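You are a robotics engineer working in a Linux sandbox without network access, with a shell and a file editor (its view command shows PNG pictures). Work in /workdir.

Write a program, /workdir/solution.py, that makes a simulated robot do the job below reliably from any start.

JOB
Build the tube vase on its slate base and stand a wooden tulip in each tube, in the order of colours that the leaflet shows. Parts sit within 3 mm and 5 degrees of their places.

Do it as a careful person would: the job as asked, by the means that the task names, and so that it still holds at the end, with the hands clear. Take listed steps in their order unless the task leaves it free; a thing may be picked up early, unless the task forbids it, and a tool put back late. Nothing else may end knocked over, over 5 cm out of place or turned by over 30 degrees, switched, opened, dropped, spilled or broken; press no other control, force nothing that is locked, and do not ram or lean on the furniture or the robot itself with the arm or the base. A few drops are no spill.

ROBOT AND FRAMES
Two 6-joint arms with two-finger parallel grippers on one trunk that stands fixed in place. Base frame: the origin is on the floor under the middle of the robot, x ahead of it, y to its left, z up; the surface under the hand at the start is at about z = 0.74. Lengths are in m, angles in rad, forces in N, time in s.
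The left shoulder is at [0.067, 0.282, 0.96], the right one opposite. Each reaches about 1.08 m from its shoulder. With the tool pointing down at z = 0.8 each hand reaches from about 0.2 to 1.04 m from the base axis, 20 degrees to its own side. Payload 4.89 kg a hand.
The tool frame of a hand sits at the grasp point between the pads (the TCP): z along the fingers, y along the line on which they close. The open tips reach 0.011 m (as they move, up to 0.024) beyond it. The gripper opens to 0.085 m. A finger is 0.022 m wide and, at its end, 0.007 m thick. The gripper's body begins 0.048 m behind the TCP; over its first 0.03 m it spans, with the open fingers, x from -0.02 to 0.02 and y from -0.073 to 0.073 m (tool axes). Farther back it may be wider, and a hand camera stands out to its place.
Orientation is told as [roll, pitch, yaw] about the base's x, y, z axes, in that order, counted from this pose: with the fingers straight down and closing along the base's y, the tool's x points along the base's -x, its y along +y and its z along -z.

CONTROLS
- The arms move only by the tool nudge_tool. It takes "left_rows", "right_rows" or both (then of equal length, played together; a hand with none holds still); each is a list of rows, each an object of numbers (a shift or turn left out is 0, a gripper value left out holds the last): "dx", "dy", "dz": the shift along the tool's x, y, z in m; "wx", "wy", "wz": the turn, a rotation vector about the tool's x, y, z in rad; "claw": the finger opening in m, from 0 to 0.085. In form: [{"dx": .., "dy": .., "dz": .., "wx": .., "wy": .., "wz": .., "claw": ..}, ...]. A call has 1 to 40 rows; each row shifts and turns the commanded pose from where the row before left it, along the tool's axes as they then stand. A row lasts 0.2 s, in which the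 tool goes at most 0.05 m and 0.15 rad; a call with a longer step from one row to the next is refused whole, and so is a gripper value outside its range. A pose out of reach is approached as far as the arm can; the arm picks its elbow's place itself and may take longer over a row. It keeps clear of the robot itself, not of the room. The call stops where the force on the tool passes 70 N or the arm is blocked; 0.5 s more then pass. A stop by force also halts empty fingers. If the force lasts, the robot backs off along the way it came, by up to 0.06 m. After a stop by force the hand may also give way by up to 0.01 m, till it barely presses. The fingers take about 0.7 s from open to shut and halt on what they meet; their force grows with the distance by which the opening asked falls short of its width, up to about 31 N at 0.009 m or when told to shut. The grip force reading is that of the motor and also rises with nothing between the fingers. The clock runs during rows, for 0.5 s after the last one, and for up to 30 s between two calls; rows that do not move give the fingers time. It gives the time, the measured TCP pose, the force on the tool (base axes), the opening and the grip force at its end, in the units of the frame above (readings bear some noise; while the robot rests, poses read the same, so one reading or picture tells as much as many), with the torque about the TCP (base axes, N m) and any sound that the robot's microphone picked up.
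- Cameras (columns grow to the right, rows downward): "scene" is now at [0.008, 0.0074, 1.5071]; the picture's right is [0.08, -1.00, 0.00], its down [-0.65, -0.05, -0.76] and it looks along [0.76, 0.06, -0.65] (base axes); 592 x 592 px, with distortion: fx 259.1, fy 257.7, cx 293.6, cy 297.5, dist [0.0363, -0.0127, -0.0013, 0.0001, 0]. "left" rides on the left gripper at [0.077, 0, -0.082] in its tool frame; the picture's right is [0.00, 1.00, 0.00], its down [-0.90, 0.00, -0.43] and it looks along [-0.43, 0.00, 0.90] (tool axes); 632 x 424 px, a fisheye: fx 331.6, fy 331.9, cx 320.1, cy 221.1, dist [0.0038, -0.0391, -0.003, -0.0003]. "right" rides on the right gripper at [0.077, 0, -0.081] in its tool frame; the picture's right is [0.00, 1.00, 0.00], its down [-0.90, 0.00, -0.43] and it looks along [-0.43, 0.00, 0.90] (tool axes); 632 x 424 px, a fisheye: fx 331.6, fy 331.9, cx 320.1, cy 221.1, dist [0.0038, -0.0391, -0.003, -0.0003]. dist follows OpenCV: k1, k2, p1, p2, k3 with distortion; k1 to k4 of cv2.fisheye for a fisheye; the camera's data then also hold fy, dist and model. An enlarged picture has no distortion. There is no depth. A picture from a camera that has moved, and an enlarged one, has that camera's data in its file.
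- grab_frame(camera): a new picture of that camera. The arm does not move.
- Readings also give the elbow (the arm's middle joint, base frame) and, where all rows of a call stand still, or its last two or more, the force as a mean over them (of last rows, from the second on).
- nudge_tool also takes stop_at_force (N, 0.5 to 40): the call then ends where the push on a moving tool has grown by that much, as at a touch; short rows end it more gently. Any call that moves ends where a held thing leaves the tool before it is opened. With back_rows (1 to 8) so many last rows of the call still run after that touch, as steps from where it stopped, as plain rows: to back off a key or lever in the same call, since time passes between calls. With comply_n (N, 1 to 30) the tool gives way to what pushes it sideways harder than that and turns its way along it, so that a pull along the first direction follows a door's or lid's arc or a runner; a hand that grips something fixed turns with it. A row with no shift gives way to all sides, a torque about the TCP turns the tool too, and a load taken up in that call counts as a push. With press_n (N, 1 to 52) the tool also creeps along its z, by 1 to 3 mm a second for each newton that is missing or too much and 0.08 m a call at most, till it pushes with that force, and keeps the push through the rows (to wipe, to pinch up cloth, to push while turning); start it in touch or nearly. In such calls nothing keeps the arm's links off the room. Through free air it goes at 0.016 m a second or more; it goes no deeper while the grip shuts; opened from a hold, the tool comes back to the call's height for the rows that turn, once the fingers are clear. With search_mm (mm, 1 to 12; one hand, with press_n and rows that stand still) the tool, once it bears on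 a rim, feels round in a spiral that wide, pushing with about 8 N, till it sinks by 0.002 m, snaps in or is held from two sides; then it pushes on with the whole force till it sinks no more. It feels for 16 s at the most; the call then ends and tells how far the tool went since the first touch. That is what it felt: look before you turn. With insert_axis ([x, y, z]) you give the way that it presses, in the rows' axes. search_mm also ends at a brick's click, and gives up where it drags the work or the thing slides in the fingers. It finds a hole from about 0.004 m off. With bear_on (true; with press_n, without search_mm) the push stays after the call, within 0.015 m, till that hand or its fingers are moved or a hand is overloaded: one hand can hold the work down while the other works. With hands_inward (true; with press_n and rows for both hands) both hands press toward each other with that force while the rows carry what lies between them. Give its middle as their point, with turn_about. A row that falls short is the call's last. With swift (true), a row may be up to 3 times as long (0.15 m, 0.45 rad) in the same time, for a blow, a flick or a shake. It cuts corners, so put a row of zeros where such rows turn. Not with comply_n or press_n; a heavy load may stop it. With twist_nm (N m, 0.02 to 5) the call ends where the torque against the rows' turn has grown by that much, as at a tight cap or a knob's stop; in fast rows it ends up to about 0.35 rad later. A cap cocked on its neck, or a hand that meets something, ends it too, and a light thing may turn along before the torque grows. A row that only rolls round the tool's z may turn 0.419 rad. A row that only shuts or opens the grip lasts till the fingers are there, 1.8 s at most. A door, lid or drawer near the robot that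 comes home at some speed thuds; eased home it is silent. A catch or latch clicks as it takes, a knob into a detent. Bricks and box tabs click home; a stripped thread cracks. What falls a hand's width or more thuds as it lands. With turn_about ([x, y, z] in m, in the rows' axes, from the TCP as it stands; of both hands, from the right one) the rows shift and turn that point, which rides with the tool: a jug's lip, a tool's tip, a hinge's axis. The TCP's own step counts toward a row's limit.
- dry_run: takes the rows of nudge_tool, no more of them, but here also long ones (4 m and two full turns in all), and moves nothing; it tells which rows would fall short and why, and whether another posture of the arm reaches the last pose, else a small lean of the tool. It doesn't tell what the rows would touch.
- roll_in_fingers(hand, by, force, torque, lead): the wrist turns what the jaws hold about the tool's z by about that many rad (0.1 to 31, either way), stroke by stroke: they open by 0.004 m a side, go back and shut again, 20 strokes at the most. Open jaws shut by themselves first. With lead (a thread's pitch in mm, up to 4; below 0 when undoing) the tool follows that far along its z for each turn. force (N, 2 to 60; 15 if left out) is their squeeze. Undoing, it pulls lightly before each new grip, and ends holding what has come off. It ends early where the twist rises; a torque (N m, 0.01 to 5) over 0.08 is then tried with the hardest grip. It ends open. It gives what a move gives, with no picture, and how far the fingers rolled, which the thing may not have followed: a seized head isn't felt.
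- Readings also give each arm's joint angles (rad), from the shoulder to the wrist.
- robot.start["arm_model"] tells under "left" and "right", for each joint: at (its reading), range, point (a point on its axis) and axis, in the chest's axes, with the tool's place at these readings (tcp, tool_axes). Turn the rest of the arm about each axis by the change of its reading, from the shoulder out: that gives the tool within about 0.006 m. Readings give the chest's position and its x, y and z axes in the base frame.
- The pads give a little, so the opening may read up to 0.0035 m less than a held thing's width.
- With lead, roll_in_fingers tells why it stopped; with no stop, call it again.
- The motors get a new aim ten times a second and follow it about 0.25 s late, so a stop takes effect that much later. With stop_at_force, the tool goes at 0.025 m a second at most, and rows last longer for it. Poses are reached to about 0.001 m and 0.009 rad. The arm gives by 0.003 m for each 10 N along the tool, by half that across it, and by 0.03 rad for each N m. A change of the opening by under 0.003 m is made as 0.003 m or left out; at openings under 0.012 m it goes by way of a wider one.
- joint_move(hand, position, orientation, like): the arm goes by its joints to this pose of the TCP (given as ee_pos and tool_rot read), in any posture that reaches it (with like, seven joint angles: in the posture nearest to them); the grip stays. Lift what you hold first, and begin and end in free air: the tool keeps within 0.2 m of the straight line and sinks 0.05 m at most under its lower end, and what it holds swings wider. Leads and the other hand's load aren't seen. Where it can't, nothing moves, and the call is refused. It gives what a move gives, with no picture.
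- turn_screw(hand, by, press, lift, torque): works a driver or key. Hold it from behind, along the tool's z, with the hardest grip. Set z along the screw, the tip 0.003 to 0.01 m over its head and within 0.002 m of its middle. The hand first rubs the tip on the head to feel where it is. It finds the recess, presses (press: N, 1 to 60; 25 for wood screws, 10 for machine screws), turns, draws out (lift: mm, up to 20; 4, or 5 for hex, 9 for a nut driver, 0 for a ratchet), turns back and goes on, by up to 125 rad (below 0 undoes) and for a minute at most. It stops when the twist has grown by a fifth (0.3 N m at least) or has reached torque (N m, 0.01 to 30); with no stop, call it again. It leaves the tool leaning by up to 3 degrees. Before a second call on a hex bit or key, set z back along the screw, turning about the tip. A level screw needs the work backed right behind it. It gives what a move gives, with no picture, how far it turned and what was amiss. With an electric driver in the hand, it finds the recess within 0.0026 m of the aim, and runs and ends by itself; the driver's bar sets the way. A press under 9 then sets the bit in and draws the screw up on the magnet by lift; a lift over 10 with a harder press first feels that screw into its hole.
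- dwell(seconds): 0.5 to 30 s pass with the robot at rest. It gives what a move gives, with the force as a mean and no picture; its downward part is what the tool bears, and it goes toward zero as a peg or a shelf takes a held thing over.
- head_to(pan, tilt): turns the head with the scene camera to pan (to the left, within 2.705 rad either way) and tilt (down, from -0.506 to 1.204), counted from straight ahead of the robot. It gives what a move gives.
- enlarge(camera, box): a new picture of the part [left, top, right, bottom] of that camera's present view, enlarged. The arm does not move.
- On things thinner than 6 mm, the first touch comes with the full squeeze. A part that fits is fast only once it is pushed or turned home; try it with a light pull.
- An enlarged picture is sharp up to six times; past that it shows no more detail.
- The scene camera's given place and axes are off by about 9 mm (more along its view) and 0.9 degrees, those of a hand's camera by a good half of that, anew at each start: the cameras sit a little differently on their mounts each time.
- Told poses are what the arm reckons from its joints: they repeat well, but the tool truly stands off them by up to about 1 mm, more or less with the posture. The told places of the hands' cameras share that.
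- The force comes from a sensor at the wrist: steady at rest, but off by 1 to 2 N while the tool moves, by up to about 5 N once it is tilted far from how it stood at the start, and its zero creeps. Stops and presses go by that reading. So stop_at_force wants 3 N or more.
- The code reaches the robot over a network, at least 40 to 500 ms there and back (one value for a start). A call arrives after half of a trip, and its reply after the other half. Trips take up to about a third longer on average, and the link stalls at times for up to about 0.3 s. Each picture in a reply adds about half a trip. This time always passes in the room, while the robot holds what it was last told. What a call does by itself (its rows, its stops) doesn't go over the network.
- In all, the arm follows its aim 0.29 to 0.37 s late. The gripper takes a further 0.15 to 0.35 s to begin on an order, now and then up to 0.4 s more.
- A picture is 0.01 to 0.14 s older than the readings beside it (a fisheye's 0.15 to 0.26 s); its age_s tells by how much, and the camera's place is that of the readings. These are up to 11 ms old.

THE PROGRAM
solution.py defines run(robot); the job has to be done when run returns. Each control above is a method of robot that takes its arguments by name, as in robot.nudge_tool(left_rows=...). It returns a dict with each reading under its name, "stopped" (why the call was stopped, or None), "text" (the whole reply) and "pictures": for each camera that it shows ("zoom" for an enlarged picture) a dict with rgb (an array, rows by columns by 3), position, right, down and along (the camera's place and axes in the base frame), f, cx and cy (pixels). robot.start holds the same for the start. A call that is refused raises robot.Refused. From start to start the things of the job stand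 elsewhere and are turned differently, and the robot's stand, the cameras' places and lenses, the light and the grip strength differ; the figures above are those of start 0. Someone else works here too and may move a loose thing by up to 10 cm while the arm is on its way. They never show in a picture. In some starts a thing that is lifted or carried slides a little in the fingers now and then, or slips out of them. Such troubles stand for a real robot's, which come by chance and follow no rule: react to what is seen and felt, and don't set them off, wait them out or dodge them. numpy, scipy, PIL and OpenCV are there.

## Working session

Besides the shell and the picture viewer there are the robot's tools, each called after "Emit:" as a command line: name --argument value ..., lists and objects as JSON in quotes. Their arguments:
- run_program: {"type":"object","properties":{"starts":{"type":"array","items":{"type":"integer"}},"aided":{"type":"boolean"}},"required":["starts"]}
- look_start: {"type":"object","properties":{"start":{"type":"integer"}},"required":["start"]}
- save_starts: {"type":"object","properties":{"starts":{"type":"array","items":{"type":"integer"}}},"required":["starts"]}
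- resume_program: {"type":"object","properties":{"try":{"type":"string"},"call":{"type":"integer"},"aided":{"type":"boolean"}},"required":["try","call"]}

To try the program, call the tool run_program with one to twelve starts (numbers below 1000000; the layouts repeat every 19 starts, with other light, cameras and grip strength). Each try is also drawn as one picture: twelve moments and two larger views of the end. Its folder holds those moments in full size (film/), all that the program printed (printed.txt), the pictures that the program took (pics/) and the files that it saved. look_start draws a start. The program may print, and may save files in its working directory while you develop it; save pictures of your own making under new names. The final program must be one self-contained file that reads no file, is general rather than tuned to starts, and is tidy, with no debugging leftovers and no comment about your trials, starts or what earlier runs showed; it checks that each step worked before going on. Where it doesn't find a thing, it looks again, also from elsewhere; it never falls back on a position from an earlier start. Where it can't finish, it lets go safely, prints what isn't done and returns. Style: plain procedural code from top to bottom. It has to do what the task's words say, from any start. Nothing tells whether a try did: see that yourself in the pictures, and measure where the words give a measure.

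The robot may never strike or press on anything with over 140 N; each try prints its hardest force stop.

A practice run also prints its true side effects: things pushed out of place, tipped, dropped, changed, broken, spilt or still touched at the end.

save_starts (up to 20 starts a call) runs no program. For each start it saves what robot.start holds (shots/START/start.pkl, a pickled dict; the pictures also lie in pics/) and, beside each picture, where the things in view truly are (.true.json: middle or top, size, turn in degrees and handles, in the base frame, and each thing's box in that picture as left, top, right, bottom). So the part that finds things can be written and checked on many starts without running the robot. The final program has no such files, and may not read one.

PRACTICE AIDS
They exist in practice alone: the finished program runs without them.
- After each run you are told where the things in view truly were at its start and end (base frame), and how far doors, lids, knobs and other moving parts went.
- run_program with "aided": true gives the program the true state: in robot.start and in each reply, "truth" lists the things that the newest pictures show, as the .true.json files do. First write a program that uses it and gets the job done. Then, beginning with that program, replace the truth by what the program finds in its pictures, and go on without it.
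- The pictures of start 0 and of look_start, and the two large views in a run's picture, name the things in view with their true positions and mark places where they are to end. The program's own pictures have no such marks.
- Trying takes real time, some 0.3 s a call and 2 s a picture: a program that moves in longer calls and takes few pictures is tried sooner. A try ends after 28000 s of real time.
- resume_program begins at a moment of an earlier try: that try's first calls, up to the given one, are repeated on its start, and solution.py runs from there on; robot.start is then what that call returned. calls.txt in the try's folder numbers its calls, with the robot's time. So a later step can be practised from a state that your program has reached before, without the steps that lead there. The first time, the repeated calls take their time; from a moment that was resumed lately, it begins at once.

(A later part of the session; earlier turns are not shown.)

```bash
cd /workdir && cat src/40_motion.py src/50_survey.py
```

```text
# ---------------------------------------------------------------------------------------------
# The arms: reach and clearance
# ---------------------------------------------------------------------------------------------

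UPPER_ARM, FOREARM, WRIST_OFFSET, WRIST_LINK, TOOL_LENGTH = 0.425, 0.392, 0.1333, 0.1, 0.242
MAX_SPAN = 0.807        # from the shoulder to the forearm's end, with the elbow still a little bent


def tool_pose(hand):
    pose = shift(*state["readings"][hand + "_ee_pos"])
    pose[:3, :3] = Rotation.from_euler("xyz", state["readings"][hand + "_tool_rot"]).as_matrix()
    return pose @ DOWN


def finger_gap(hand):
    return state["readings"][hand + "_finger_gap"]


def finger_reach(gap):
    """How far the tips stand out beyond the tool's point; they swing forward as they close."""
    return np.sqrt(0.0575 ** 2 - (gap / 2 - 0.0057) ** 2) - 0.033


def pinch_of(hand):
    """The middle of where the pads bear on a part, in the tool's frame."""
    return shift(z=finger_reach(finger_gap(hand)) - 0.01)


def gripper_balls(gap):
    """The gripper and its camera as balls (x, y, z, radius) in the tool's frame, with some room added."""
    half, tips = gap / 2, finger_reach(gap)
    balls = [(0, 0, z, 0.048) for z in (-0.105, -0.14, -0.175, -0.21)] + [(0.083, 0, -0.093, 0.033), (0.055, 0, -0.11, 0.024)]
    for x, y in itertools.product((-1, 1), repeat=2):
        balls += [(x * 0.007, y * (half + 0.004), tips - z, 0.0048) for z in (0.004, 0.012, 0.02, 0.028, 0.035)]
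        balls += [(x * 0.005, y * (half + 0.011), tips - 0.04, 0.014), (x * 0.005, y * (half + 0.021), tips - 0.054, 0.015),
                  (x * 0.008, y * (half / 2 + 0.008), -0.06, 0.016), (x * 0.005, y * (0.05 + half / 4), -0.066, 0.019),
                  (x * 0.005, y * (0.046 + half / 4), -0.088, 0.021)]
    return np.array(balls)


def part_balls(kind):
    """A part's bulk as balls in its own frame."""
    balls = []
    for *middle, a, b, c, rounding in SHAPES[kind]["boxes"]:
        half = np.array([a + rounding, b + rounding, c])
        radius = half.min()
        axes = [np.linspace(radius - h, h - radius, 1 + int(np.ceil((h - radius) / 0.011 - 1e-6))) for h in half]
        balls += [(*(np.array(middle) + at), radius + 0.001) for at in itertools.product(*axes)]
    return np.array(balls)


def arm_balls(hand, poses):
    """For each tool pose, the arm as balls, and the strain of that posture: 0 is easy, 1 is at a limit."""
    shoulder, fingers = state["shoulder"][hand], poses[:, :3, 2]
    wrist = poses[:, :3, 3] - TOOL_LENGTH * fingers
    x, y, _ = (wrist - shoulder).T
    pan = np.arctan2(y, x) + SIDE[hand] * np.arcsin(np.minimum(1, WRIST_OFFSET / np.hypot(x, y)))
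    across = np.c_[-np.sin(pan), np.cos(pan), np.zeros(len(pan))]
    link = unit(np.cross(fingers, across))
    bend = wrist - WRIST_LINK * link
    end = bend + SIDE[hand] * WRIST_OFFSET * across
    span = np.linalg.norm(end - shoulder, axis=1, keepdims=True)
    toward = (end - shoulder) / span
    part = np.minimum((span ** 2 + UPPER_ARM ** 2 - FOREARM ** 2) / (2 * span), UPPER_ARM)
    elbow = shoulder + part * toward + np.sqrt(UPPER_ARM ** 2 - part ** 2) * np.cross(toward, across)
    roll = np.arccos(np.clip(-(poses[:, :3, 0] * link).sum(axis=1), -1, 1))
    strain = np.max([(span[:, 0] - 0.76) / (MAX_SPAN - 0.76), (0.36 - span[:, 0]) / 0.08, (roll - 2.0) / 0.7,
                     (np.abs((fingers * across).sum(axis=1)) - 0.7) / 0.2, (-link[:, 2] - 0.6) / 0.25, np.zeros(len(pan))], axis=0)
    centres = [wrist, wrist - 0.015 * fingers, (wrist + bend) / 2, bend - 0.015 * link, (bend + end) / 2, end + SIDE[hand] * 0.008 * across]
    centres += [end + k * (elbow - end) for k in (0.15, 0.3, 0.45, 0.6, 0.8, 1.0)]
    return np.concatenate([np.stack(centres, axis=1), np.full((len(pan), len(centres), 1), 0.062)], axis=2), strain


def obstacles(ignore=(), arm=None, later=()):
    """The room, the things on the table and perhaps an arm (as it is, and with its tool at `later` poses), as boxes."""
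    table = state["table"] + state["keep over"]
    boxes = [(shift(1.1, -0.5, table - 0.2), np.array([0.65, 1.5, 0.2]), 0),
             (shift(0.5, state["left bound"] + 0.2, 1.0), np.array([1.5, 0.2, 1.0]), 0), *state["backdrop"]]
    for name, thing in state["things"].items():
        if name not in ignore and thing["pose"] is not None:
            sway = 0.005 if thing["kind"] == "tulip" and name in state["places"] else 0.0
            boxes += [(pose, half, rounding + sway * rounding / 0.016) for pose, half, rounding in placed_boxes(thing["kind"], thing["pose"])]
    for tool in [tool_pose(arm), *later] if arm else ():
        boxes += [(tool @ shift(0.015, 0, -0.1), np.array([0.115, 0.1, 0.15]), 0)]
        boxes += [(shift(*ball[:3]), np.array([0, 0, 0.08]), 0.085) for ball in arm_balls(arm, tool[None])[0][0]]
    return [np.array(column) for column in zip(*boxes)]


def gaps_to(centres, radii, boxes):
    """The gaps between balls and boxes, with the boxes along the first axis."""
    poses, halves, roundings = boxes
    outside = np.maximum(np.abs((centres.reshape(-1, 3) - poses[:, None, :3, 3]) @ poses[:, :3, :3]) - halves[:, None], 0)
    level = np.maximum(np.hypot(outside[..., 0], outside[..., 1]) - roundings[:, None], 0)
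    return np.hypot(level, outside[..., 2]).reshape(len(poses), *centres.shape[:-1]) - radii


def crowding(hand, poses, balls, boxes, room=0.015):
    """A cost for passing through these tool poses: infinite if one is out of reach or touches something."""
    poses = np.asarray(poses)
    arm, strain = arm_balls(hand, poses)
    if strain.max() > 1:
        return np.inf
    carried = balls[:, :3] @ poses[:, :3, :3].transpose(0, 2, 1) + poses[:, None, :3, 3]
    cost = strain.max() ** 2
    for centres, radii, space in ((carried, balls[:, 3], room), (arm[..., :3], arm[0, :, 3], 0.03)):
        middles = centres.mean(axis=1)
        spread = (np.linalg.norm(centres - middles[:, None], axis=2) + radii).max()
        near = gaps_to(middles, spread, boxes).min(axis=1) < space
        gaps = gaps_to(centres, radii, [column[near] for column in boxes]).min(axis=2)
        if (gaps < 0).any():
            return np.inf
        tight = np.maximum(0, 1 - gaps / space) ** 2
        cost += (tight.max(axis=1) + tight.mean(axis=1)).sum() / 2
    return cost


# ---------------------------------------------------------------------------------------------
# The arms: moves
# ---------------------------------------------------------------------------------------------

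def lean_and_spin(pose):
    fingers = pose[:3, 2]
    lean = unit(np.array([fingers[1], -fingers[0], 0.0])) * np.arccos(np.clip(-fingers[2], -1, 1))
    return lean, yaw_of(turn(*-lean) @ pose @ DOWN)


def between(start, goal, shares):
    """Poses along the straight way; the spin never goes round by the back, where the wrist has its stop."""
    shares = np.asarray(shares, float)[:, None]
    (lean_0, spin_0), (lean_1, spin_1) = lean_and_spin(start), lean_and_spin(goal)
    leans = Rotation.from_rotvec(lean_0 + shares * (lean_1 - lean_0))
    spins = Rotation.from_rotvec((spin_0 + shares * (spin_1 - spin_0)) * np.array([0, 0, 1]))
    poses = np.tile(np.eye(4), (len(shares), 1, 1))
    poses[:, :3, :3] = (leans * spins).as_matrix() @ DOWN[:3, :3]
    poses[:, :3, 3] = start[:3, 3] + shares * (goal[:3, 3] - start[:3, 3])
    return poses


def angle_between(start, goal):
    (lean_0, spin_0), (lean_1, spin_1) = lean_and_spin(start), lean_and_spin(goal)
    lean, spin = np.linalg.norm(lean_1 - lean_0), abs(spin_1 - spin_0)
    return np.sqrt(lean ** 2 + spin ** 2 + 1.5 * lean * spin)


def way_through(stops, spacing=0.015):
    """Closely spaced poses on the way through these stops."""
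    counts = [2 + int(max(apart(a, b), 0.15 * angle_between(a, b)) / spacing) for a, b in zip(stops, stops[1:])]
    return np.concatenate([between(a, b, np.linspace(0, 1, n)) for a, b, n in zip(stops, stops[1:], counts)])


def play(hand, poses, rest=1, gap=None, **options):
    """Sends the tool through these poses, a row for each. Gives True if no stop ended the move."""
    rows = []
    for before, after in zip([state["aim"][hand], *poses], poses):
        rows.append(dict(zip(("dx", "dy", "dz", "wx", "wy", "wz"), map(float, twist_of(inverse(before) @ after)))))
    rows += [{"dx": 0.0} for _ in range(rest)]
    if gap is not None:
        rows[0]["claw"] = float(gap)
    for first in range(0, len(rows), 40):
        state["readings"] = state["robot"].nudge_tool(**{hand + "_rows": rows[first:first + 40]}, **options)
        if state["readings"]["stopped"]:
            state["aim"][hand] = tool_pose(hand)
            return False
    if len(poses):
        state["aim"][hand] = poses[-1]
    return True


def miss_of(hand, goal):
    miss = twist_of(inverse(goal) @ tool_pose(hand))
    return np.linalg.norm(miss[:3]), np.linalg.norm(miss[3:])


def move(hand, stops, gap=None, pace=1.0):
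    """Moves through free air by straight lines, easing in and out of each stop."""
    poses = []
    for start, goal in zip([state["aim"][hand], *stops], stops):
        count = 1 + int(1.6 * max(apart(start, goal) / 0.048, angle_between(start, goal) / 0.14) / pace)
        times = np.arange(1, count + 1) / count
        poses += list(between(start, goal, times - 0.6 * np.sin(2 * np.pi * times) / (2 * np.pi)))
    if not play(hand, poses, gap=gap):
        raise Trouble(f"the {hand} hand was stopped: {state['readings']['stopped']}")
    distance, angle = miss_of(hand, stops[-1])
    if distance > 0.003 or angle > 0.02:
        state["aim"][hand] = tool_pose(hand)
        log('astray', distance, angle)
    if distance > 0.015 or angle > 0.08:
        raise Trouble(f"the {hand} hand fell short of where it was sent")


def settle(hand, goal):
    """Moves a short way, and works off what the readings show to be left."""
    for attempt in range(4):
        move(hand, [goal], pace=0.6)
        distance, angle = miss_of(hand, goal)
        if distance < 0.0004 and angle < 0.003:
            return
        if attempt < 3:
            state["aim"][hand] = tool_pose(hand)


def feel(hand, poses, force):
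    """Creeps through these poses. Gives True if it got to the last without being pushed back by this force."""
    return play(hand, poses, rest=0, stop_at_force=force)


def set_fingers(hand, gap):
    play(hand, [], rest=3, gap=gap)


def carried_balls(hand, gap=None):
    """The gripper's balls together with those of what it holds, which may have slid down in the fingers."""
    balls = gripper_balls(max(finger_gap(hand), gap or 0.0))
    if state["held"][hand]:
        name, hold = state["held"][hand]
        load = part_balls(state["things"][name]["kind"])
        balls = np.vstack([balls, *(np.c_[apply(hold @ shift(z=slide), load[:, :3]), load[:, 3]] for slide in (0.0, -0.02))])
    return balls


def route(hand, goal, gap=None):
    """The stops of the best free way to the goal: straight, or up, over and down. None if there is none."""
    start, balls, boxes = state["aim"][hand], carried_balls(hand, gap), obstacles(arm=OTHER[hand])
    ways = [[goal]]
    top = max(start[2, 3], goal[2, 3])
    for rise, pull_start, pull_goal in itertools.product((0.0, 0.04, 0.09, 0.15, 0.21), (0.0, 0.06, 0.14), (0.0, 0.06, 0.14)):
        vias = []
        for pose, pull in ((start, pull_start), (goal, pull_goal)):
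            inward = pull * unit(state["shoulder"][hand][:2] - pose[:2, 3])
            vias.append(shift(*inward, top + rise - pose[2, 3]) @ pose)
        ways.append([via for via, end in zip(vias, (start, goal)) if apart(via, end) > 0.001] + [goal])
    best, least = None, np.inf
    lengths = [sum(apart(a, b) + 0.03 for a, b in zip([start, *way], way)) for way in ways]
    for index in np.argsort(lengths):
        if 2 * lengths[index] >= least:
            break
        poses = way_through([start, *ways[index]], 0.02)
        away = np.linalg.norm(poses[:, :3, 3] - start[:3, 3], axis=1) > 0.012
        away[-1] = True
        cost = 2 * lengths[index] + crowding(hand, poses[away], balls, boxes, room=0.03)
        if cost < least:
            best, least = ways[index], cost
    return best


def travel(hand, goal, gap=None):
    stops = route(hand, goal, gap)
    if stops is None:
        raise Trouble(f"the {hand} hand has no free way to {np.round(goal[:3, 3], 3)}")
    move(hand, stops, gap, 0.8 if state["held"][hand] else 1.0)


def lookout(hand):
    """The pose in which a hand overlooks the table and hides none of it from the scene camera."""
    place, heading, lean = {"left": ((0.38, -0.13, 0.5), -0.3, 0.3), "right": ((0.36, -0.08, 0.36), 0.7, 0.55)}[hand]
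    return shift(*np.add((*state["shoulder"][hand][:2], state["table"]), place)) @ leaning(heading, lean, heading)


def park(hand):
    """Takes the hand back to its lookout, after the other hand if that is in the way."""
    if apart(lookout(hand), state["aim"][hand]) > 0.01:
        for mover in (hand,) if route(hand, lookout(hand), 0.085) else (OTHER[hand], hand):
            travel(mover, lookout(mover), None if state["held"][mover] else 0.085)


def looking(hand, target, distance, axes, aside=0.0):
    """The tool's pose, with these axes, in which the hand's camera sees a place from this far, ahead or aside."""
    seen = state["mount"][hand][:3, 3] + distance * unit(np.array([-0.2, aside, 1.0]))
    return shift(*target - axes[:3, :3] @ seen) @ axes


def view(hand, target, distance, heading=0.0, lean=0.0, spin=0.0):
    """Brings the hand's camera to look at a place, leaning further outward where the reach asks for it."""
    outward = unit(np.asarray(target[:2]) - state["shoulder"][hand][:2])
    for extra, farther in itertools.product((0.0, 0.15, 0.3, 0.45, 0.6, 0.8), (0.0, 0.05)):
        x, y = lean * np.array([np.cos(heading), np.sin(heading)]) + extra * outward
        pose = looking(hand, target, distance + farther, leaning(np.arctan2(y, x), np.hypot(x, y), spin))
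        if crowding(hand, [pose], gripper_balls(0.085), obstacles(arm=OTHER[hand])) < 0.9:
            stops = route(hand, pose, 0.085)
            if stops is not None:
                move(hand, stops, 0.085)
                return True
    return False


# ---------------------------------------------------------------------------------------------
# Finding the flat parts and calibrating the cameras on them
# ---------------------------------------------------------------------------------------------

FLAT = ("wide rail", "narrow rail", "slate", "block")
ON_TABLE = np.array([0.02, 0.02, 0.0003, 0.001, 0.001, 0.1])


def pose_of(name):
    return state["things"][name]["pose"]


def kind_of(name):
    return state["things"][name]["kind"]


def note(name, kind, pose):
    state["things"][name] = {"kind": kind, "pose": pose}


def lose(name, kind, pose):
    """Notes that a thing has to be sought, and where it was last."""
    note(name, kind, None)
    state["last seen"][name] = pose


def boxes_of(names):
    return [box for name in names if pose_of(name) is not None
            for box in placed_boxes(kind_of(name), pose_of(name))]


def all_but(*names):
    """The boxes of all other things that one cannot see through."""
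    return boxes_of(name for name, thing in state["things"].items()
                    if name not in names and not SHAPES[thing["kind"]].get("clear") and thing["kind"] != "rest")


def begin(robot):
    start = robot.start
    state.clear()
    state.update({"robot": robot, "readings": start, "table": 0.74, "things": {}, "keep over": 0.16, "far bound": 0.0,
                  "held": {hand: None for hand in HANDS}, "backdrop": [], "places": {}, "last seen": {},
                  "taken from": {}, "tried": [], "colours": {}, "lens": dict(start["pictures"]),
                  "correction": {camera: np.eye(4) for camera in CAMERAS}})
    state["aim"] = {hand: tool_pose(hand) for hand in HANDS}
    state["mount"] = {hand: inverse(tool_pose(hand)) @ told_pose(start["pictures"][hand]) for hand in HANDS}
    state["shoulder"] = {hand: np.add(start["chest position"], start["arm_model"][hand]["point"][0]) for hand in HANDS}
    arm = arm_balls("left", tool_pose("left")[None])[0][0]
    state["left bound"] = max(state["shoulder"]["left"][1] + 0.13, (arm[:, 1] + arm[:, 3]).max() + 0.01)


def turn_head(pan, tilt):
    state["robot"].head_to(pan=pan, tilt=tilt)
    state["lens"]["scene"] = state["robot"].grab_frame(camera="scene")["pictures"]["scene"]


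def fit_alone(picture, kind, guess, cover):
    """Fits a flat part to one picture whose camera is not calibrated yet, and so may be nearer or farther."""
    toward = unit(camera_pose(picture)[:3, 3] - guess[:3, 3])
    trials = [shift(*step * toward) @ guess for step in np.arange(-0.032, 0.033, 0.008)]
    trials = [search([picture], kind, trial, trial, (0.008, 0.008, 0, 0, 0, 0.035), 0.0015, cover) for trial in trials]
    pose = trials[np.argmax(likeness(picture, kind, guess, np.array(trials), 0.0015, cover))]
    return refine([picture], kind, pose, pose, np.array([0.02, 0.02, 0.02, 0.015, 0.02, 0.1]), cover)


def find_flat_parts():
    """A first, rough look for the slate, the rails and the block, by the scene camera and else by a hand's."""
    looks = [("scene", 0.0, 0.45), ("scene", -0.2, 0.35), ("scene", 0.15, 0.35), ("right", -0.15, 0.35), ("left", 0.1, 0.35)]
    for camera, aside, width in looks:
        place = np.array([0.75, aside - 0.05, state["table"]])
        if camera != "scene":
            view(camera, place, 0.45, lean=0.3)
        picture = photograph(camera, patch(place, width * 0.7, width, 0.0))
        if camera != "scene":
            park(camera)
        while missing := [kind for kind in FLAT if kind not in state["things"]]:
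            poses = [scan(picture, kind, place, 0.42, np.radians(np.arange(-90, 270 if kind == "block" else 90, 2)), all_but()) for kind in missing]
            shares = [fit_alone(picture, kind, pose, all_but())[1] for kind, pose in zip(missing, poses)]
            log('flat', missing, shares)
            best = np.argmax(shares)
            if shares[best] < 0.42:
                break
            note(missing[best], missing[best], poses[best])
        else:
            return
    raise Impasse("not found: " + ", ".join(missing))


def sightings_in(picture, rough):
    """The flat parts as this one picture shows them: name, pose before the camera, and weights for its error."""
    found = []
    for name in FLAT:
        pose = pose_of(name)
        if in_view(picture, to_pixels(picture, corners_of(name, pose))).mean() < 0.7:
            continue
        if rough:
            guess = scan(picture, name, pose[:3, 3], 0.07, yaw_of(pose) + np.radians(np.arange(-6, 7, 2)))
            pose, share, information = fit_alone(picture, name, guess, ())
        else:
            pose, share, information = refine([picture], name, pose, pose, np.array([3, 3, 3, 2, 4, 10]) / 1000, all_but(name))
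        if share > 0.45:
            error = inverse(information + np.eye(6)) + np.diag([0.0004] * 3 + [0.0015] * 3) ** 2
            found.append((picture, name, inverse(camera_pose(picture)) @ pose, np.linalg.cholesky(inverse(error)).T))
    return found


def calibrate(sightings):
    """Solves for how each camera sits on its mount, for the table's height and for the flat parts' poses."""
    cameras = list(state["correction"])

    def unpack(values):
        corrections = {camera: step_of(values[6 * i:6 * i + 6]) for i, camera in enumerate(cameras)}
        poses = {name: shift(x, y, values[18]) @ turn(z=yaw) for name, (x, y, yaw) in zip(FLAT, values[19:].reshape(-1, 3))}
        return corrections, poses

    def misfits(values):
        corrections, poses = unpack(values)
        errors = [weights @ twist_of(inverse(picture["told"] @ corrections[picture["camera"]] @ seen) @ poses[name])
                  for picture, name, seen, weights in sightings]
        usual = np.r_[[0.015] * 3, [0.025] * 3, ([0.008] * 3 + [0.015] * 3) * 2]
        return np.r_[np.ravel(errors), values[:18] / usual, (values[18] - 0.74) / 0.002]

    values = np.concatenate([twist_of(state["correction"][camera]) for camera in cameras] + [[state["table"]]]
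                            + [[*pose_of(name)[:2, 3], yaw_of(pose_of(name))] for name in FLAT])
    for loss in ("soft_l1", "cauchy"):
        values = least_squares(misfits, values, loss=loss, f_scale=2.0, x_scale=0.001).x
    state["correction"], poses = unpack(values)
    state["table"] = values[18]
    for name in FLAT:
        note(name, name, poses[name])
    return np.abs(misfits(values)[:6 * len(sightings)]).reshape(-1, 6).max(axis=1) < 6


def calibration_views(hand):
    """Pictures of the rails and the slate with the wrist turned and leant in different ways."""
    pictures, inward = [], -SIDE[hand] * np.pi / 2
    for distance, heading, lean, spin in ((0.34, 0.0, 0.1, 0.0), (0.3, 0.0, 0.0, inward), (0.36, inward, 0.5, inward),
                                          (0.36, inward, 0.45, -inward), (0.3, 0.0, 0.0, -inward), (0.38, 0.0, 0.6, 0.0)):
        middle = np.mean([pose_of(name)[:3, 3] for name in ("slate", "narrow rail")], axis=0)
        if view(hand, middle, distance, heading, lean, spin):
            near = [name for name in FLAT[:3] if np.linalg.norm(pose_of(name)[:3, 3] - middle) < 0.2]
            pictures.append(photograph(hand, np.vstack([corners_of(name, pose_of(name), 0.015) for name in near])))
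    return pictures
```

```bash
cd /workdir && cat src/55_finders.py src/57_seek.py
```

```text
# ---------------------------------------------------------------------------------------------
# Finding the tubes, the uprights, the tulips and the order of the colours
# ---------------------------------------------------------------------------------------------

STANDING = np.array([0.01, 0.01, 0.0004, 0.002, 0.002, 0.1])
LYING = np.array([0.002, 0.01, 0.001, 0.0, 0.003, 0.1])


def patch(middle, depth, width, height):
    """The corners of a box that stands on `middle` and reaches this far ahead, aside and up."""
    return np.array([np.add(middle, (x, y, z)) for x in (-depth, depth) for y in (-width, width) for z in (0, height)])


def glassiness(picture, poses, known):
    """For tubes in these poses: how much greener they are than their ground, and how much of them is in view."""
    tint = np.log((picture["image"][..., 1] + 12) / (picture["image"][..., 0] + 12))
    free = np.ones_like(tint)
    for pose in known:
        outline = to_pixels(picture, apply(pose, SHAPES["tube"]["edges"][:, :3] * (1.15, 1.15, 1)))
        cv2.fillConvexPoly(free, cv2.convexHull(np.clip(outline, -9999, 9999).astype(np.int32)), 0)
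    axis = poses[:, None, :3, 3] + np.linspace(0.008, TUBE_LENGTH - 0.008, 10)[:, None] * poses[:, None, :3, 2]
    aside = np.cross(unit(axis - camera_pose(picture)[:3, 3]), poses[:, None, :3, 2])
    values = [sample(tint, to_pixels(picture, axis + offset * unit(aside))) for offset in (-0.018, -0.006, 0.006, 0.018)]
    contrast = np.minimum(values[1] - values[0], values[2] - values[3]) + 0.5 * (values[1] + values[2] - values[0] - values[3])
    pixels = to_pixels(picture, axis)
    seen = in_view(picture, pixels, 20) * sample(free, pixels) * np.minimum(1, (aside ** 2).sum(axis=2) / 0.35)
    return (np.clip(contrast / 0.2, -0.5, 1) * (np.abs(contrast) < 1) * seen).mean(axis=1), seen.mean(axis=1)


def close_ups(kind, pose, cameras, margin=0.015):
    return [photograph(camera, corners_of(kind, pose, margin)) for camera in cameras]


def find_tubes(pictures, middle, radius, count, known=()):
    """Up to `count` poses of tubes that stand on the table round a place, other than the known ones."""
    offsets = np.arange(-radius, radius, 0.004)
    feet = np.array([shift(middle[0] + x, middle[1] + y, state["table"]) for x in offsets for y in offsets])
    found, cover, cameras = [], all_but(), sorted({picture["camera"] for picture in pictures})
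    for _ in range(count + 4):
        scores, shares = np.sum([glassiness(picture, feet, [*known, *found]) for picture in pictures], axis=0)
        scores /= shares + 0.3
        guess, score = feet[scores.argmax()], scores.max()
        if score < 0.3 or len(found) == count:
            break
        closer = close_ups("tube", guess, cameras, 0.025)
        pose = search(closer, "tube", guess, guess, (0.016, 0.016, 0, 0, 0, 0), 0.001, cover)
        pose, share, _ = refine(closer, "tube", pose, pose, STANDING * (1, 1, 1, 1, 1, 0), cover)
        log('tube', pose[:2, 3], score, share)
        if share > 0.5 and all(apart(pose, other) > 0.024 for other in [*known, *found]):
            found.append(shift(*pose[:2, 3], state["table"]))
        feet = feet[(scores > min(0.1, np.median(scores))) & (np.linalg.norm(feet[:, :3, 3] - guess[:3, 3], axis=1) > 0.02)]
    return found


def find_upright(pictures, name, guess, reach):
    """The pose of a standing upright near the guess, or None."""
    cover = all_but(name)
    pose = search(pictures, "upright", guess, guess, (reach, reach, 0, 0, 0, 0.1), 0.001, cover)
    pose, share, _ = refine(pictures, "upright", pose, pose, np.array([0.01, 0.01, 0.001, 0.01, 0.005, 0.05]), cover)
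    log('upright', pose[:3, 3], twist_of(pose)[3:], share)
    return pose if share > 0.6 else None


def hue_of(colour):
    """A colour as a point in the colour wheel, with the camera's flattening of bright tones undone."""
    hue, saturation, _ = cv2.cvtColor(np.float32([[colour / (262 - colour)]]), cv2.COLOR_RGB2HSV)[0, 0]
    return saturation * np.array([np.cos(np.radians(hue)), np.sin(np.radians(hue))])


def flower_colour(pictures, pose):
    """The colour of a tulip's head where it is darkest, because sunlight washes the colours out."""
    points = apply(pose, np.vstack([ring(0, 0, z, radius)[:, :3] for z in np.arange(0.214, 0.234, 0.002) for radius in (0.006, 0.0115)]))
    colours = np.vstack([sample(picture["image"], to_pixels(picture, points)) for picture in pictures])
    return np.median(colours[np.argsort(colours.sum(axis=1))[:len(colours) // 4]], axis=0)


def lying(foot, heading):
    """The pose of a round part that lies level, with its x upward."""
    return shift(*foot) @ turn(z=heading) @ turn(y=np.pi / 2) @ turn(z=np.pi)


def find_tulips(pictures, middle, radius, height):
    """The poses of the tulips that lie at this height round a place."""
    views = [top_view(picture, middle, height, radius, 0.002) for picture in pictures]
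    green, points = np.mean([greenness(image) * inside for image, inside, _ in views], axis=0).astype(np.float32), views[0][2]
    centre, tracks = (len(green) - 1) / 2, []
    for heading in np.arange(-90, 90, 1.5):
        to_image = cv2.getRotationMatrix2D((centre, centre), heading, 1)
        ridge = cv2.blur(cv2.warpAffine(green, to_image, green.shape, flags=cv2.INTER_LINEAR | cv2.WARP_INVERSE_MAP), (3, 80))
        ridge -= np.maximum(np.roll(ridge, 6, axis=1), np.roll(ridge, -6, axis=1))
        tracks.append(cv2.warpAffine(ridge, to_image, green.shape))
    headings, scores = np.radians(np.argmax(tracks, axis=0) * 1.5 - 90), np.max(tracks, axis=0)
    found = []
    while scores.max() > 0.4:
        at = np.unravel_index(scores.argmax(), scores.shape)
        way = np.array([np.cos(headings[at]), np.sin(headings[at]), 0])
        scores[(np.abs((points - points[at]) @ np.cross((0, 0, 1), way)) < 0.02) & (np.abs((points - points[at]) @ way) < 0.2)] = 0
        track = points[at] + np.arange(-0.2, 0.2, 0.001)[:, None] * way
        profile = sum(greenness(sample(picture["image"], to_pixels(picture, track))) for picture in pictures)
        pivot = shift(*track[np.convolve(profile, np.ones(200), "same").argmax()]) @ turn(z=headings[at])
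        fits = [refine(pictures, "tulip", pivot @ lying((-0.1 * np.cos(flip), 0, 0), flip), pivot, LYING, reaches=(0.002, 0.0013, 0.001))
                for flip in (0, np.pi)]
        matches = [sum(likeness(picture, "tulip", fit[0], fit[0][None], 0.001)[0] for picture in pictures) for fit in fits]
        pose, share, _ = fits[np.argmax(matches)]
        log('tulip', apply(pose, (0, 0, 0.1245)), pose[:3, 2], [fit[1] for fit in fits], matches)
        if share > 0.35:
            found.append(pose)
    return found


def find_leaflet(picture, middle):
    guess = shift(*middle)
    pose = search([picture], "leaflet", guess, guess, (0.1, 0.14, 0, 0, 0, 0.14), 0.003)
    slack = np.array([0.02, 0.02, 0.002, 0.005, 0.02, 0.1])
    pose, share, _ = refine([picture], "leaflet", pose, pose, slack, reaches=(0.006, 0.003, 0.002, 0.001))
    log('leaflet', pose[:3, 3], twist_of(pose)[3:], share)
    return pose if share > 0.25 else None


def read_strip(camera, leaflet):
    """The colours of the five flowers in the leaflet's view from above, from left to right. None if unclear."""
    picture = photograph(camera, apply(leaflet, around(on_leaflet(*STRIP), 0.075)))
    pose, share, _ = refine([picture], "leaflet", leaflet, leaflet, np.array([0.005, 0.005, 0.005, 0.003, 0.003, 0.003]))
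    colours = []
    for place in range(-2, 3):
        spot = [on_leaflet(STRIP[0] + place * DOT_PITCH + a, STRIP[1] + b) for a, b in ring(0, 0, 0, 0.002, 12)[:, :2]]
        colours.append(np.median(sample(picture["image"], to_pixels(picture, apply(pose, spot))), axis=0))
    log('strip', share, np.round(colours))
    return colours if share > 0.6 else None
# ---------------------------------------------------------------------------------------------
# Seeking a part that has been moved or has fallen
# ---------------------------------------------------------------------------------------------

SLENDER = ("upright", "tube", "tulip")      # the parts that are long along their own z


# What pictures show at the least of a thing that is really there: the agreement of the edges at its low end,
# along its middle and at its high end, and its tint.
EVIDENCE = {"upright": (0.06, 0.13, 0.03, 0), "tube": (0.02, 0.035, 0.02, 0.14), "tulip": (-0.1, 0.07, 0.04, 0.42),
            "slate": (0.07, 0.07, 0.07, 0), "vase": (0.07, 0.08, 0.07, 0)}


def long_axis(kind):
    return 2 if kind in SLENDER else 1


def tints_of(picture, kind, pose, cover):
    """How green a tube, or a tulip's stem, looks in this pose, at as many places as are in view."""
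    if kind == "tulip":
        return list(stem_tints(picture, pose, pose[None], cover, 0.003)[0])
    score, share = glassiness(picture, pose[None], [])
    return [score[0] / max(share[0], 0.1)] * int(20 * share[0])


def is_there(pictures, kind, pose, cover):
    """True if the pictures show a thing in this pose. Its ends count for themselves, as the rest looks the same if it shifts."""
    ends, found = corners_of(kind, np.eye(4))[:, long_axis(kind)], [[], [], [], []]
    for picture in pictures:
        points, directions = visible_edges(picture, kind, pose, cover)
        if len(points) >= 10:
            sections = np.digitize((apply(inverse(pose), points)[:, long_axis(kind)] - ends.min()) / np.ptp(ends), (0.18, 0.8))
            for section, value in zip(sections, agreement(picture, points, directions, np.eye(4)[None], 0.001)[0]):
                found[section].append(value)
        if kind in ("tube", "tulip"):
            found[3] += tints_of(picture, kind, pose, cover)
    margins = [np.mean(values) - least for values, least in zip(found, EVIDENCE.get(kind, (0.12,) * 4)) if len(values) >= 15]
    log('   there', kind, min(margins, default=-1), [round(np.mean(v), 2) if v else 0 for v in found], [len(v) for v in found])
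    return len(margins) > 0 and min(margins) > 0


def middle_of(kind, pose):
    corners = corners_of(kind, np.eye(4))
    return apply(pose, (corners.min(axis=0) + corners.max(axis=0)) / 2)


def rests_of(kind, every=None):
    """The ways in which a part can rest on a level top, with its middle over the origin: all that look
    different, or else one for every so many degrees."""
    standing, fallen = np.eye(4), turn(x=np.pi / 2)
    ways = {"upright": ((standing, 180, 8), (fallen, 360, 5)), "tube": ((standing, 1, 1), (fallen, 180, 5)),
            "tulip": ((turn(x=1.515), 360, 3),)}.get(kind, ((standing, 180, 2.5),))
    return [turn(z=np.radians(yaw - 90)) @ shift(*-middle_of(kind, axes)[:2], -corners_of(kind, axes)[:, 2].min()) @ axes
            for axes, span, step in ways for yaw in (np.arange(0, 360, every) if every else np.arange(0, span, step))]


def unexplained(picture):
    """A copy of the picture in which the edges of the known things do not count."""
    weight = np.ones(picture["image"].shape[:2], np.float32)
    for name in state["things"]:
        if pose_of(name) is not None and name != "rest":
            points, _ = visible_edges(picture, kind_of(name), pose_of(name), all_but(name))
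            distances = np.linalg.norm(points - camera_pose(picture)[:3, 3], axis=1)
            for pixel, distance in zip(to_pixels(picture, points), distances):
                cv2.circle(weight, np.round(pixel).astype(int), int(np.ceil(0.0022 * picture["f"] / distance)), 0, -1)
    return {**{key: value for key, value in picture.items() if isinstance(key, str)}, "weight": weight}


def resemblance(picture, kind, guess, poses, tolerance, cover=()):
    """The likeness of the edges, and for a tube also that of its tint."""
    scores = likeness(picture, kind, guess, poses, tolerance, cover)
    if kind == "tube":
        scores += 0.25 * glassiness(picture, poses, [pose_of(name) for name in TUBES if pose_of(name) is not None])[0]
    return scores


def best_of(kind, scored, count):
    """The best few of these (score, pose) pairs that are not nearly the same."""
    kept = []
    for _, pose in sorted(scored, key=lambda pair: -pair[0]):
        if all(np.linalg.norm(middle_of(kind, pose) - middle_of(kind, other)) > 0.015 or abs(pose[:3, 2] @ other[:3, 2]) < 0.95 for other in kept):
            kept.append(pose)
    return kept[:count]


def leads_in(picture, kind, place, radius):
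    """The likeliest resting poses of a part round a place, going by this picture alone."""
    scored, bare = [], {**picture, "cover": []}
    for rest in rests_of(kind):
        guess = shift(*place) @ rest
        poses = poses_round(kind, guess, shift(*place), (radius, radius, 0, 0, 0, 0), 0.003)
        scores = resemblance(bare, kind, guess, poses, 0.003)
        scored.append((scores.max(), poses[scores.argmax()]))
    return best_of(kind, scored, 3)


def fit_freely(pictures, kind, pose):
    """Fits a pose that may be a little off in any way. Gives how like the part it looks, and the pose."""
    cover, pivot = all_but(), pose @ shift(*middle_of(kind, np.eye(4)))
    spin = 0.0 if "profile" in SHAPES[kind] else 1.0
    ranges = (0.003, 0.003, 0.005, 0.04, 0.04, 0.2 * spin) if kind in SLENDER else (0.003, 0.005, 0.003, 0.02, 0.1, 0.02)
    pose = search(pictures, kind, pose, pivot, ranges, 0.0015, cover)
    pose, _, _ = refine(pictures, kind, pose, pivot, np.array([0.005, 0.005, 0.005, 0.05, 0.05, 0.1 * spin]), cover)
    return np.mean([resemblance(picture, kind, pose, pose[None], 0.001, cover)[0] for picture in pictures]), pose


def follow_lead(pictures, eye, kind, lead):
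    """Settles a lead by all pictures: the part may lie higher, and lean, in ways that look the same from that eye."""
    ray = unit(eye - middle_of(kind, lead))
    lead, across = shift(*0.02 * ray) @ lead, unit(np.cross(ray, lead[:3, long_axis(kind)]))
    pivot = shift(*middle_of(kind, lead))
    pivot[:3, :3] = np.c_[np.cross(across, ray), across, ray]
    ranges = (0.011, 0.005, 0.045, 0.0 if "profile" in SHAPES[kind] else 0.2, 0.6 if kind in SLENDER else 0.25, 0.05)
    return fit_freely(pictures, kind, search(pictures, kind, lead, pivot, ranges, 0.003, all_but()))


def follow_drop(pictures, kind, last):
    """Looks for a part that has come nearly straight down from where it was last."""
    drop = max(0.0, corners_of(kind, last)[:, 2].min() - state["table"])
    guess = shift(z=-drop / 2) @ last
    ranges = (0.01, 0.01, drop / 2 + 0.005, 0.15, 0.15, 0.0)
    return fit_freely(pictures, kind, search(pictures, kind, guess, shift(*middle_of(kind, guess)), ranges, 0.003, all_but()))


def free_hand_for(place):
    """The empty hand whose shoulder is nearer to a place."""
    return min(HANDS, key=lambda hand: (state["held"][hand] is not None, np.linalg.norm(state["shoulder"][hand] - place)))


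def turned_over(kind, pose):
    middle = middle_of(kind, np.eye(4))
    return pose @ shift(*middle) @ turn(x=np.pi) @ shift(*-middle)


def examine(kind, pose, last):
    """Looks at a supposed part from near by and from several sides. Gives its pose, or None if it is not there."""
    middle, hand = middle_of(kind, pose), free_hand_for(pose[:3, 3])
    pictures = close_ups(kind, pose, ("scene", OTHER[hand]), 0.025)
    for lean in (0.1, 0.55):
        view(hand, middle, 0.28, -SIDE[hand] * np.pi / 2, lean)
        pictures += close_ups(kind, pose, [hand], 0.025)
    park(hand)
    score, pose = fit_freely([unexplained(picture) for picture in pictures], kind, pose)
    if kind == "tube" and pose[2, 2] < 0.7:
        ends = [fit_freely(pictures[2:], kind, end) for end in (pose, turned_over(kind, pose))]
        log('ends', [(end[0], apart(end[1], last)) for end in ends])
        pose = max(ends, key=lambda end: end[0] - 0.2 * apart(end[1], last))[1]
    pose, _, _ = refine(pictures, kind, pose, pose, np.array([0.001, 0.001, 0.001, 0.005, 0.005, 0.005]), all_but())
    log('examined', kind, middle_of(kind, pose), pose[:3, 2], score, truth_error(kind, pose))
    return pose if score > 0.1 and is_there(pictures, kind, pose, all_but()) else None


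def seek(kind, last):
    """The pose of a lost part, sought round where it was last and then farther off. None if it is nowhere."""
    for ahead, aside in ((0, 0), (0, 0), (-1, 0), (1, 0), (0, -1), (0, 1), (-1, -1), (-1, 1), (1, -1), (1, 1)):
        x, y, _ = middle_of(kind, last) + (0.2 * ahead, 0.26 * aside, 0)
        place = np.array([np.clip(x, 0.6, 1.0), np.clip(y, -0.55, 0.42), state["table"] + 0.01])
        hand, region = free_hand_for(place), patch(place, 0.2, 0.2, 0.1)
        pictures = [photograph(camera, region) for camera in ("scene", OTHER[hand])]
        view(hand, place, 0.42, lean=0.2)
        pictures = [unexplained(picture) for picture in (*pictures, photograph(hand, region))]
        park(hand)
        scored = [follow_drop(pictures, kind, last)]
        scored += [follow_lead(pictures, camera_pose(picture)[:3, 3], kind, lead)
                   for picture in pictures for lead in leads_in(picture, kind, place, 0.16)]
        log('leads', kind, [(round(score, 2), truth_error(kind, pose)) for score, pose in sorted(scored, key=lambda pair: -pair[0])])
        for pose in best_of(kind, [pair for pair in scored if pair[0] > 0.12], 2):
            pose = examine(kind, pose, last)
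            if pose is not None:
                return pose
    return None
```

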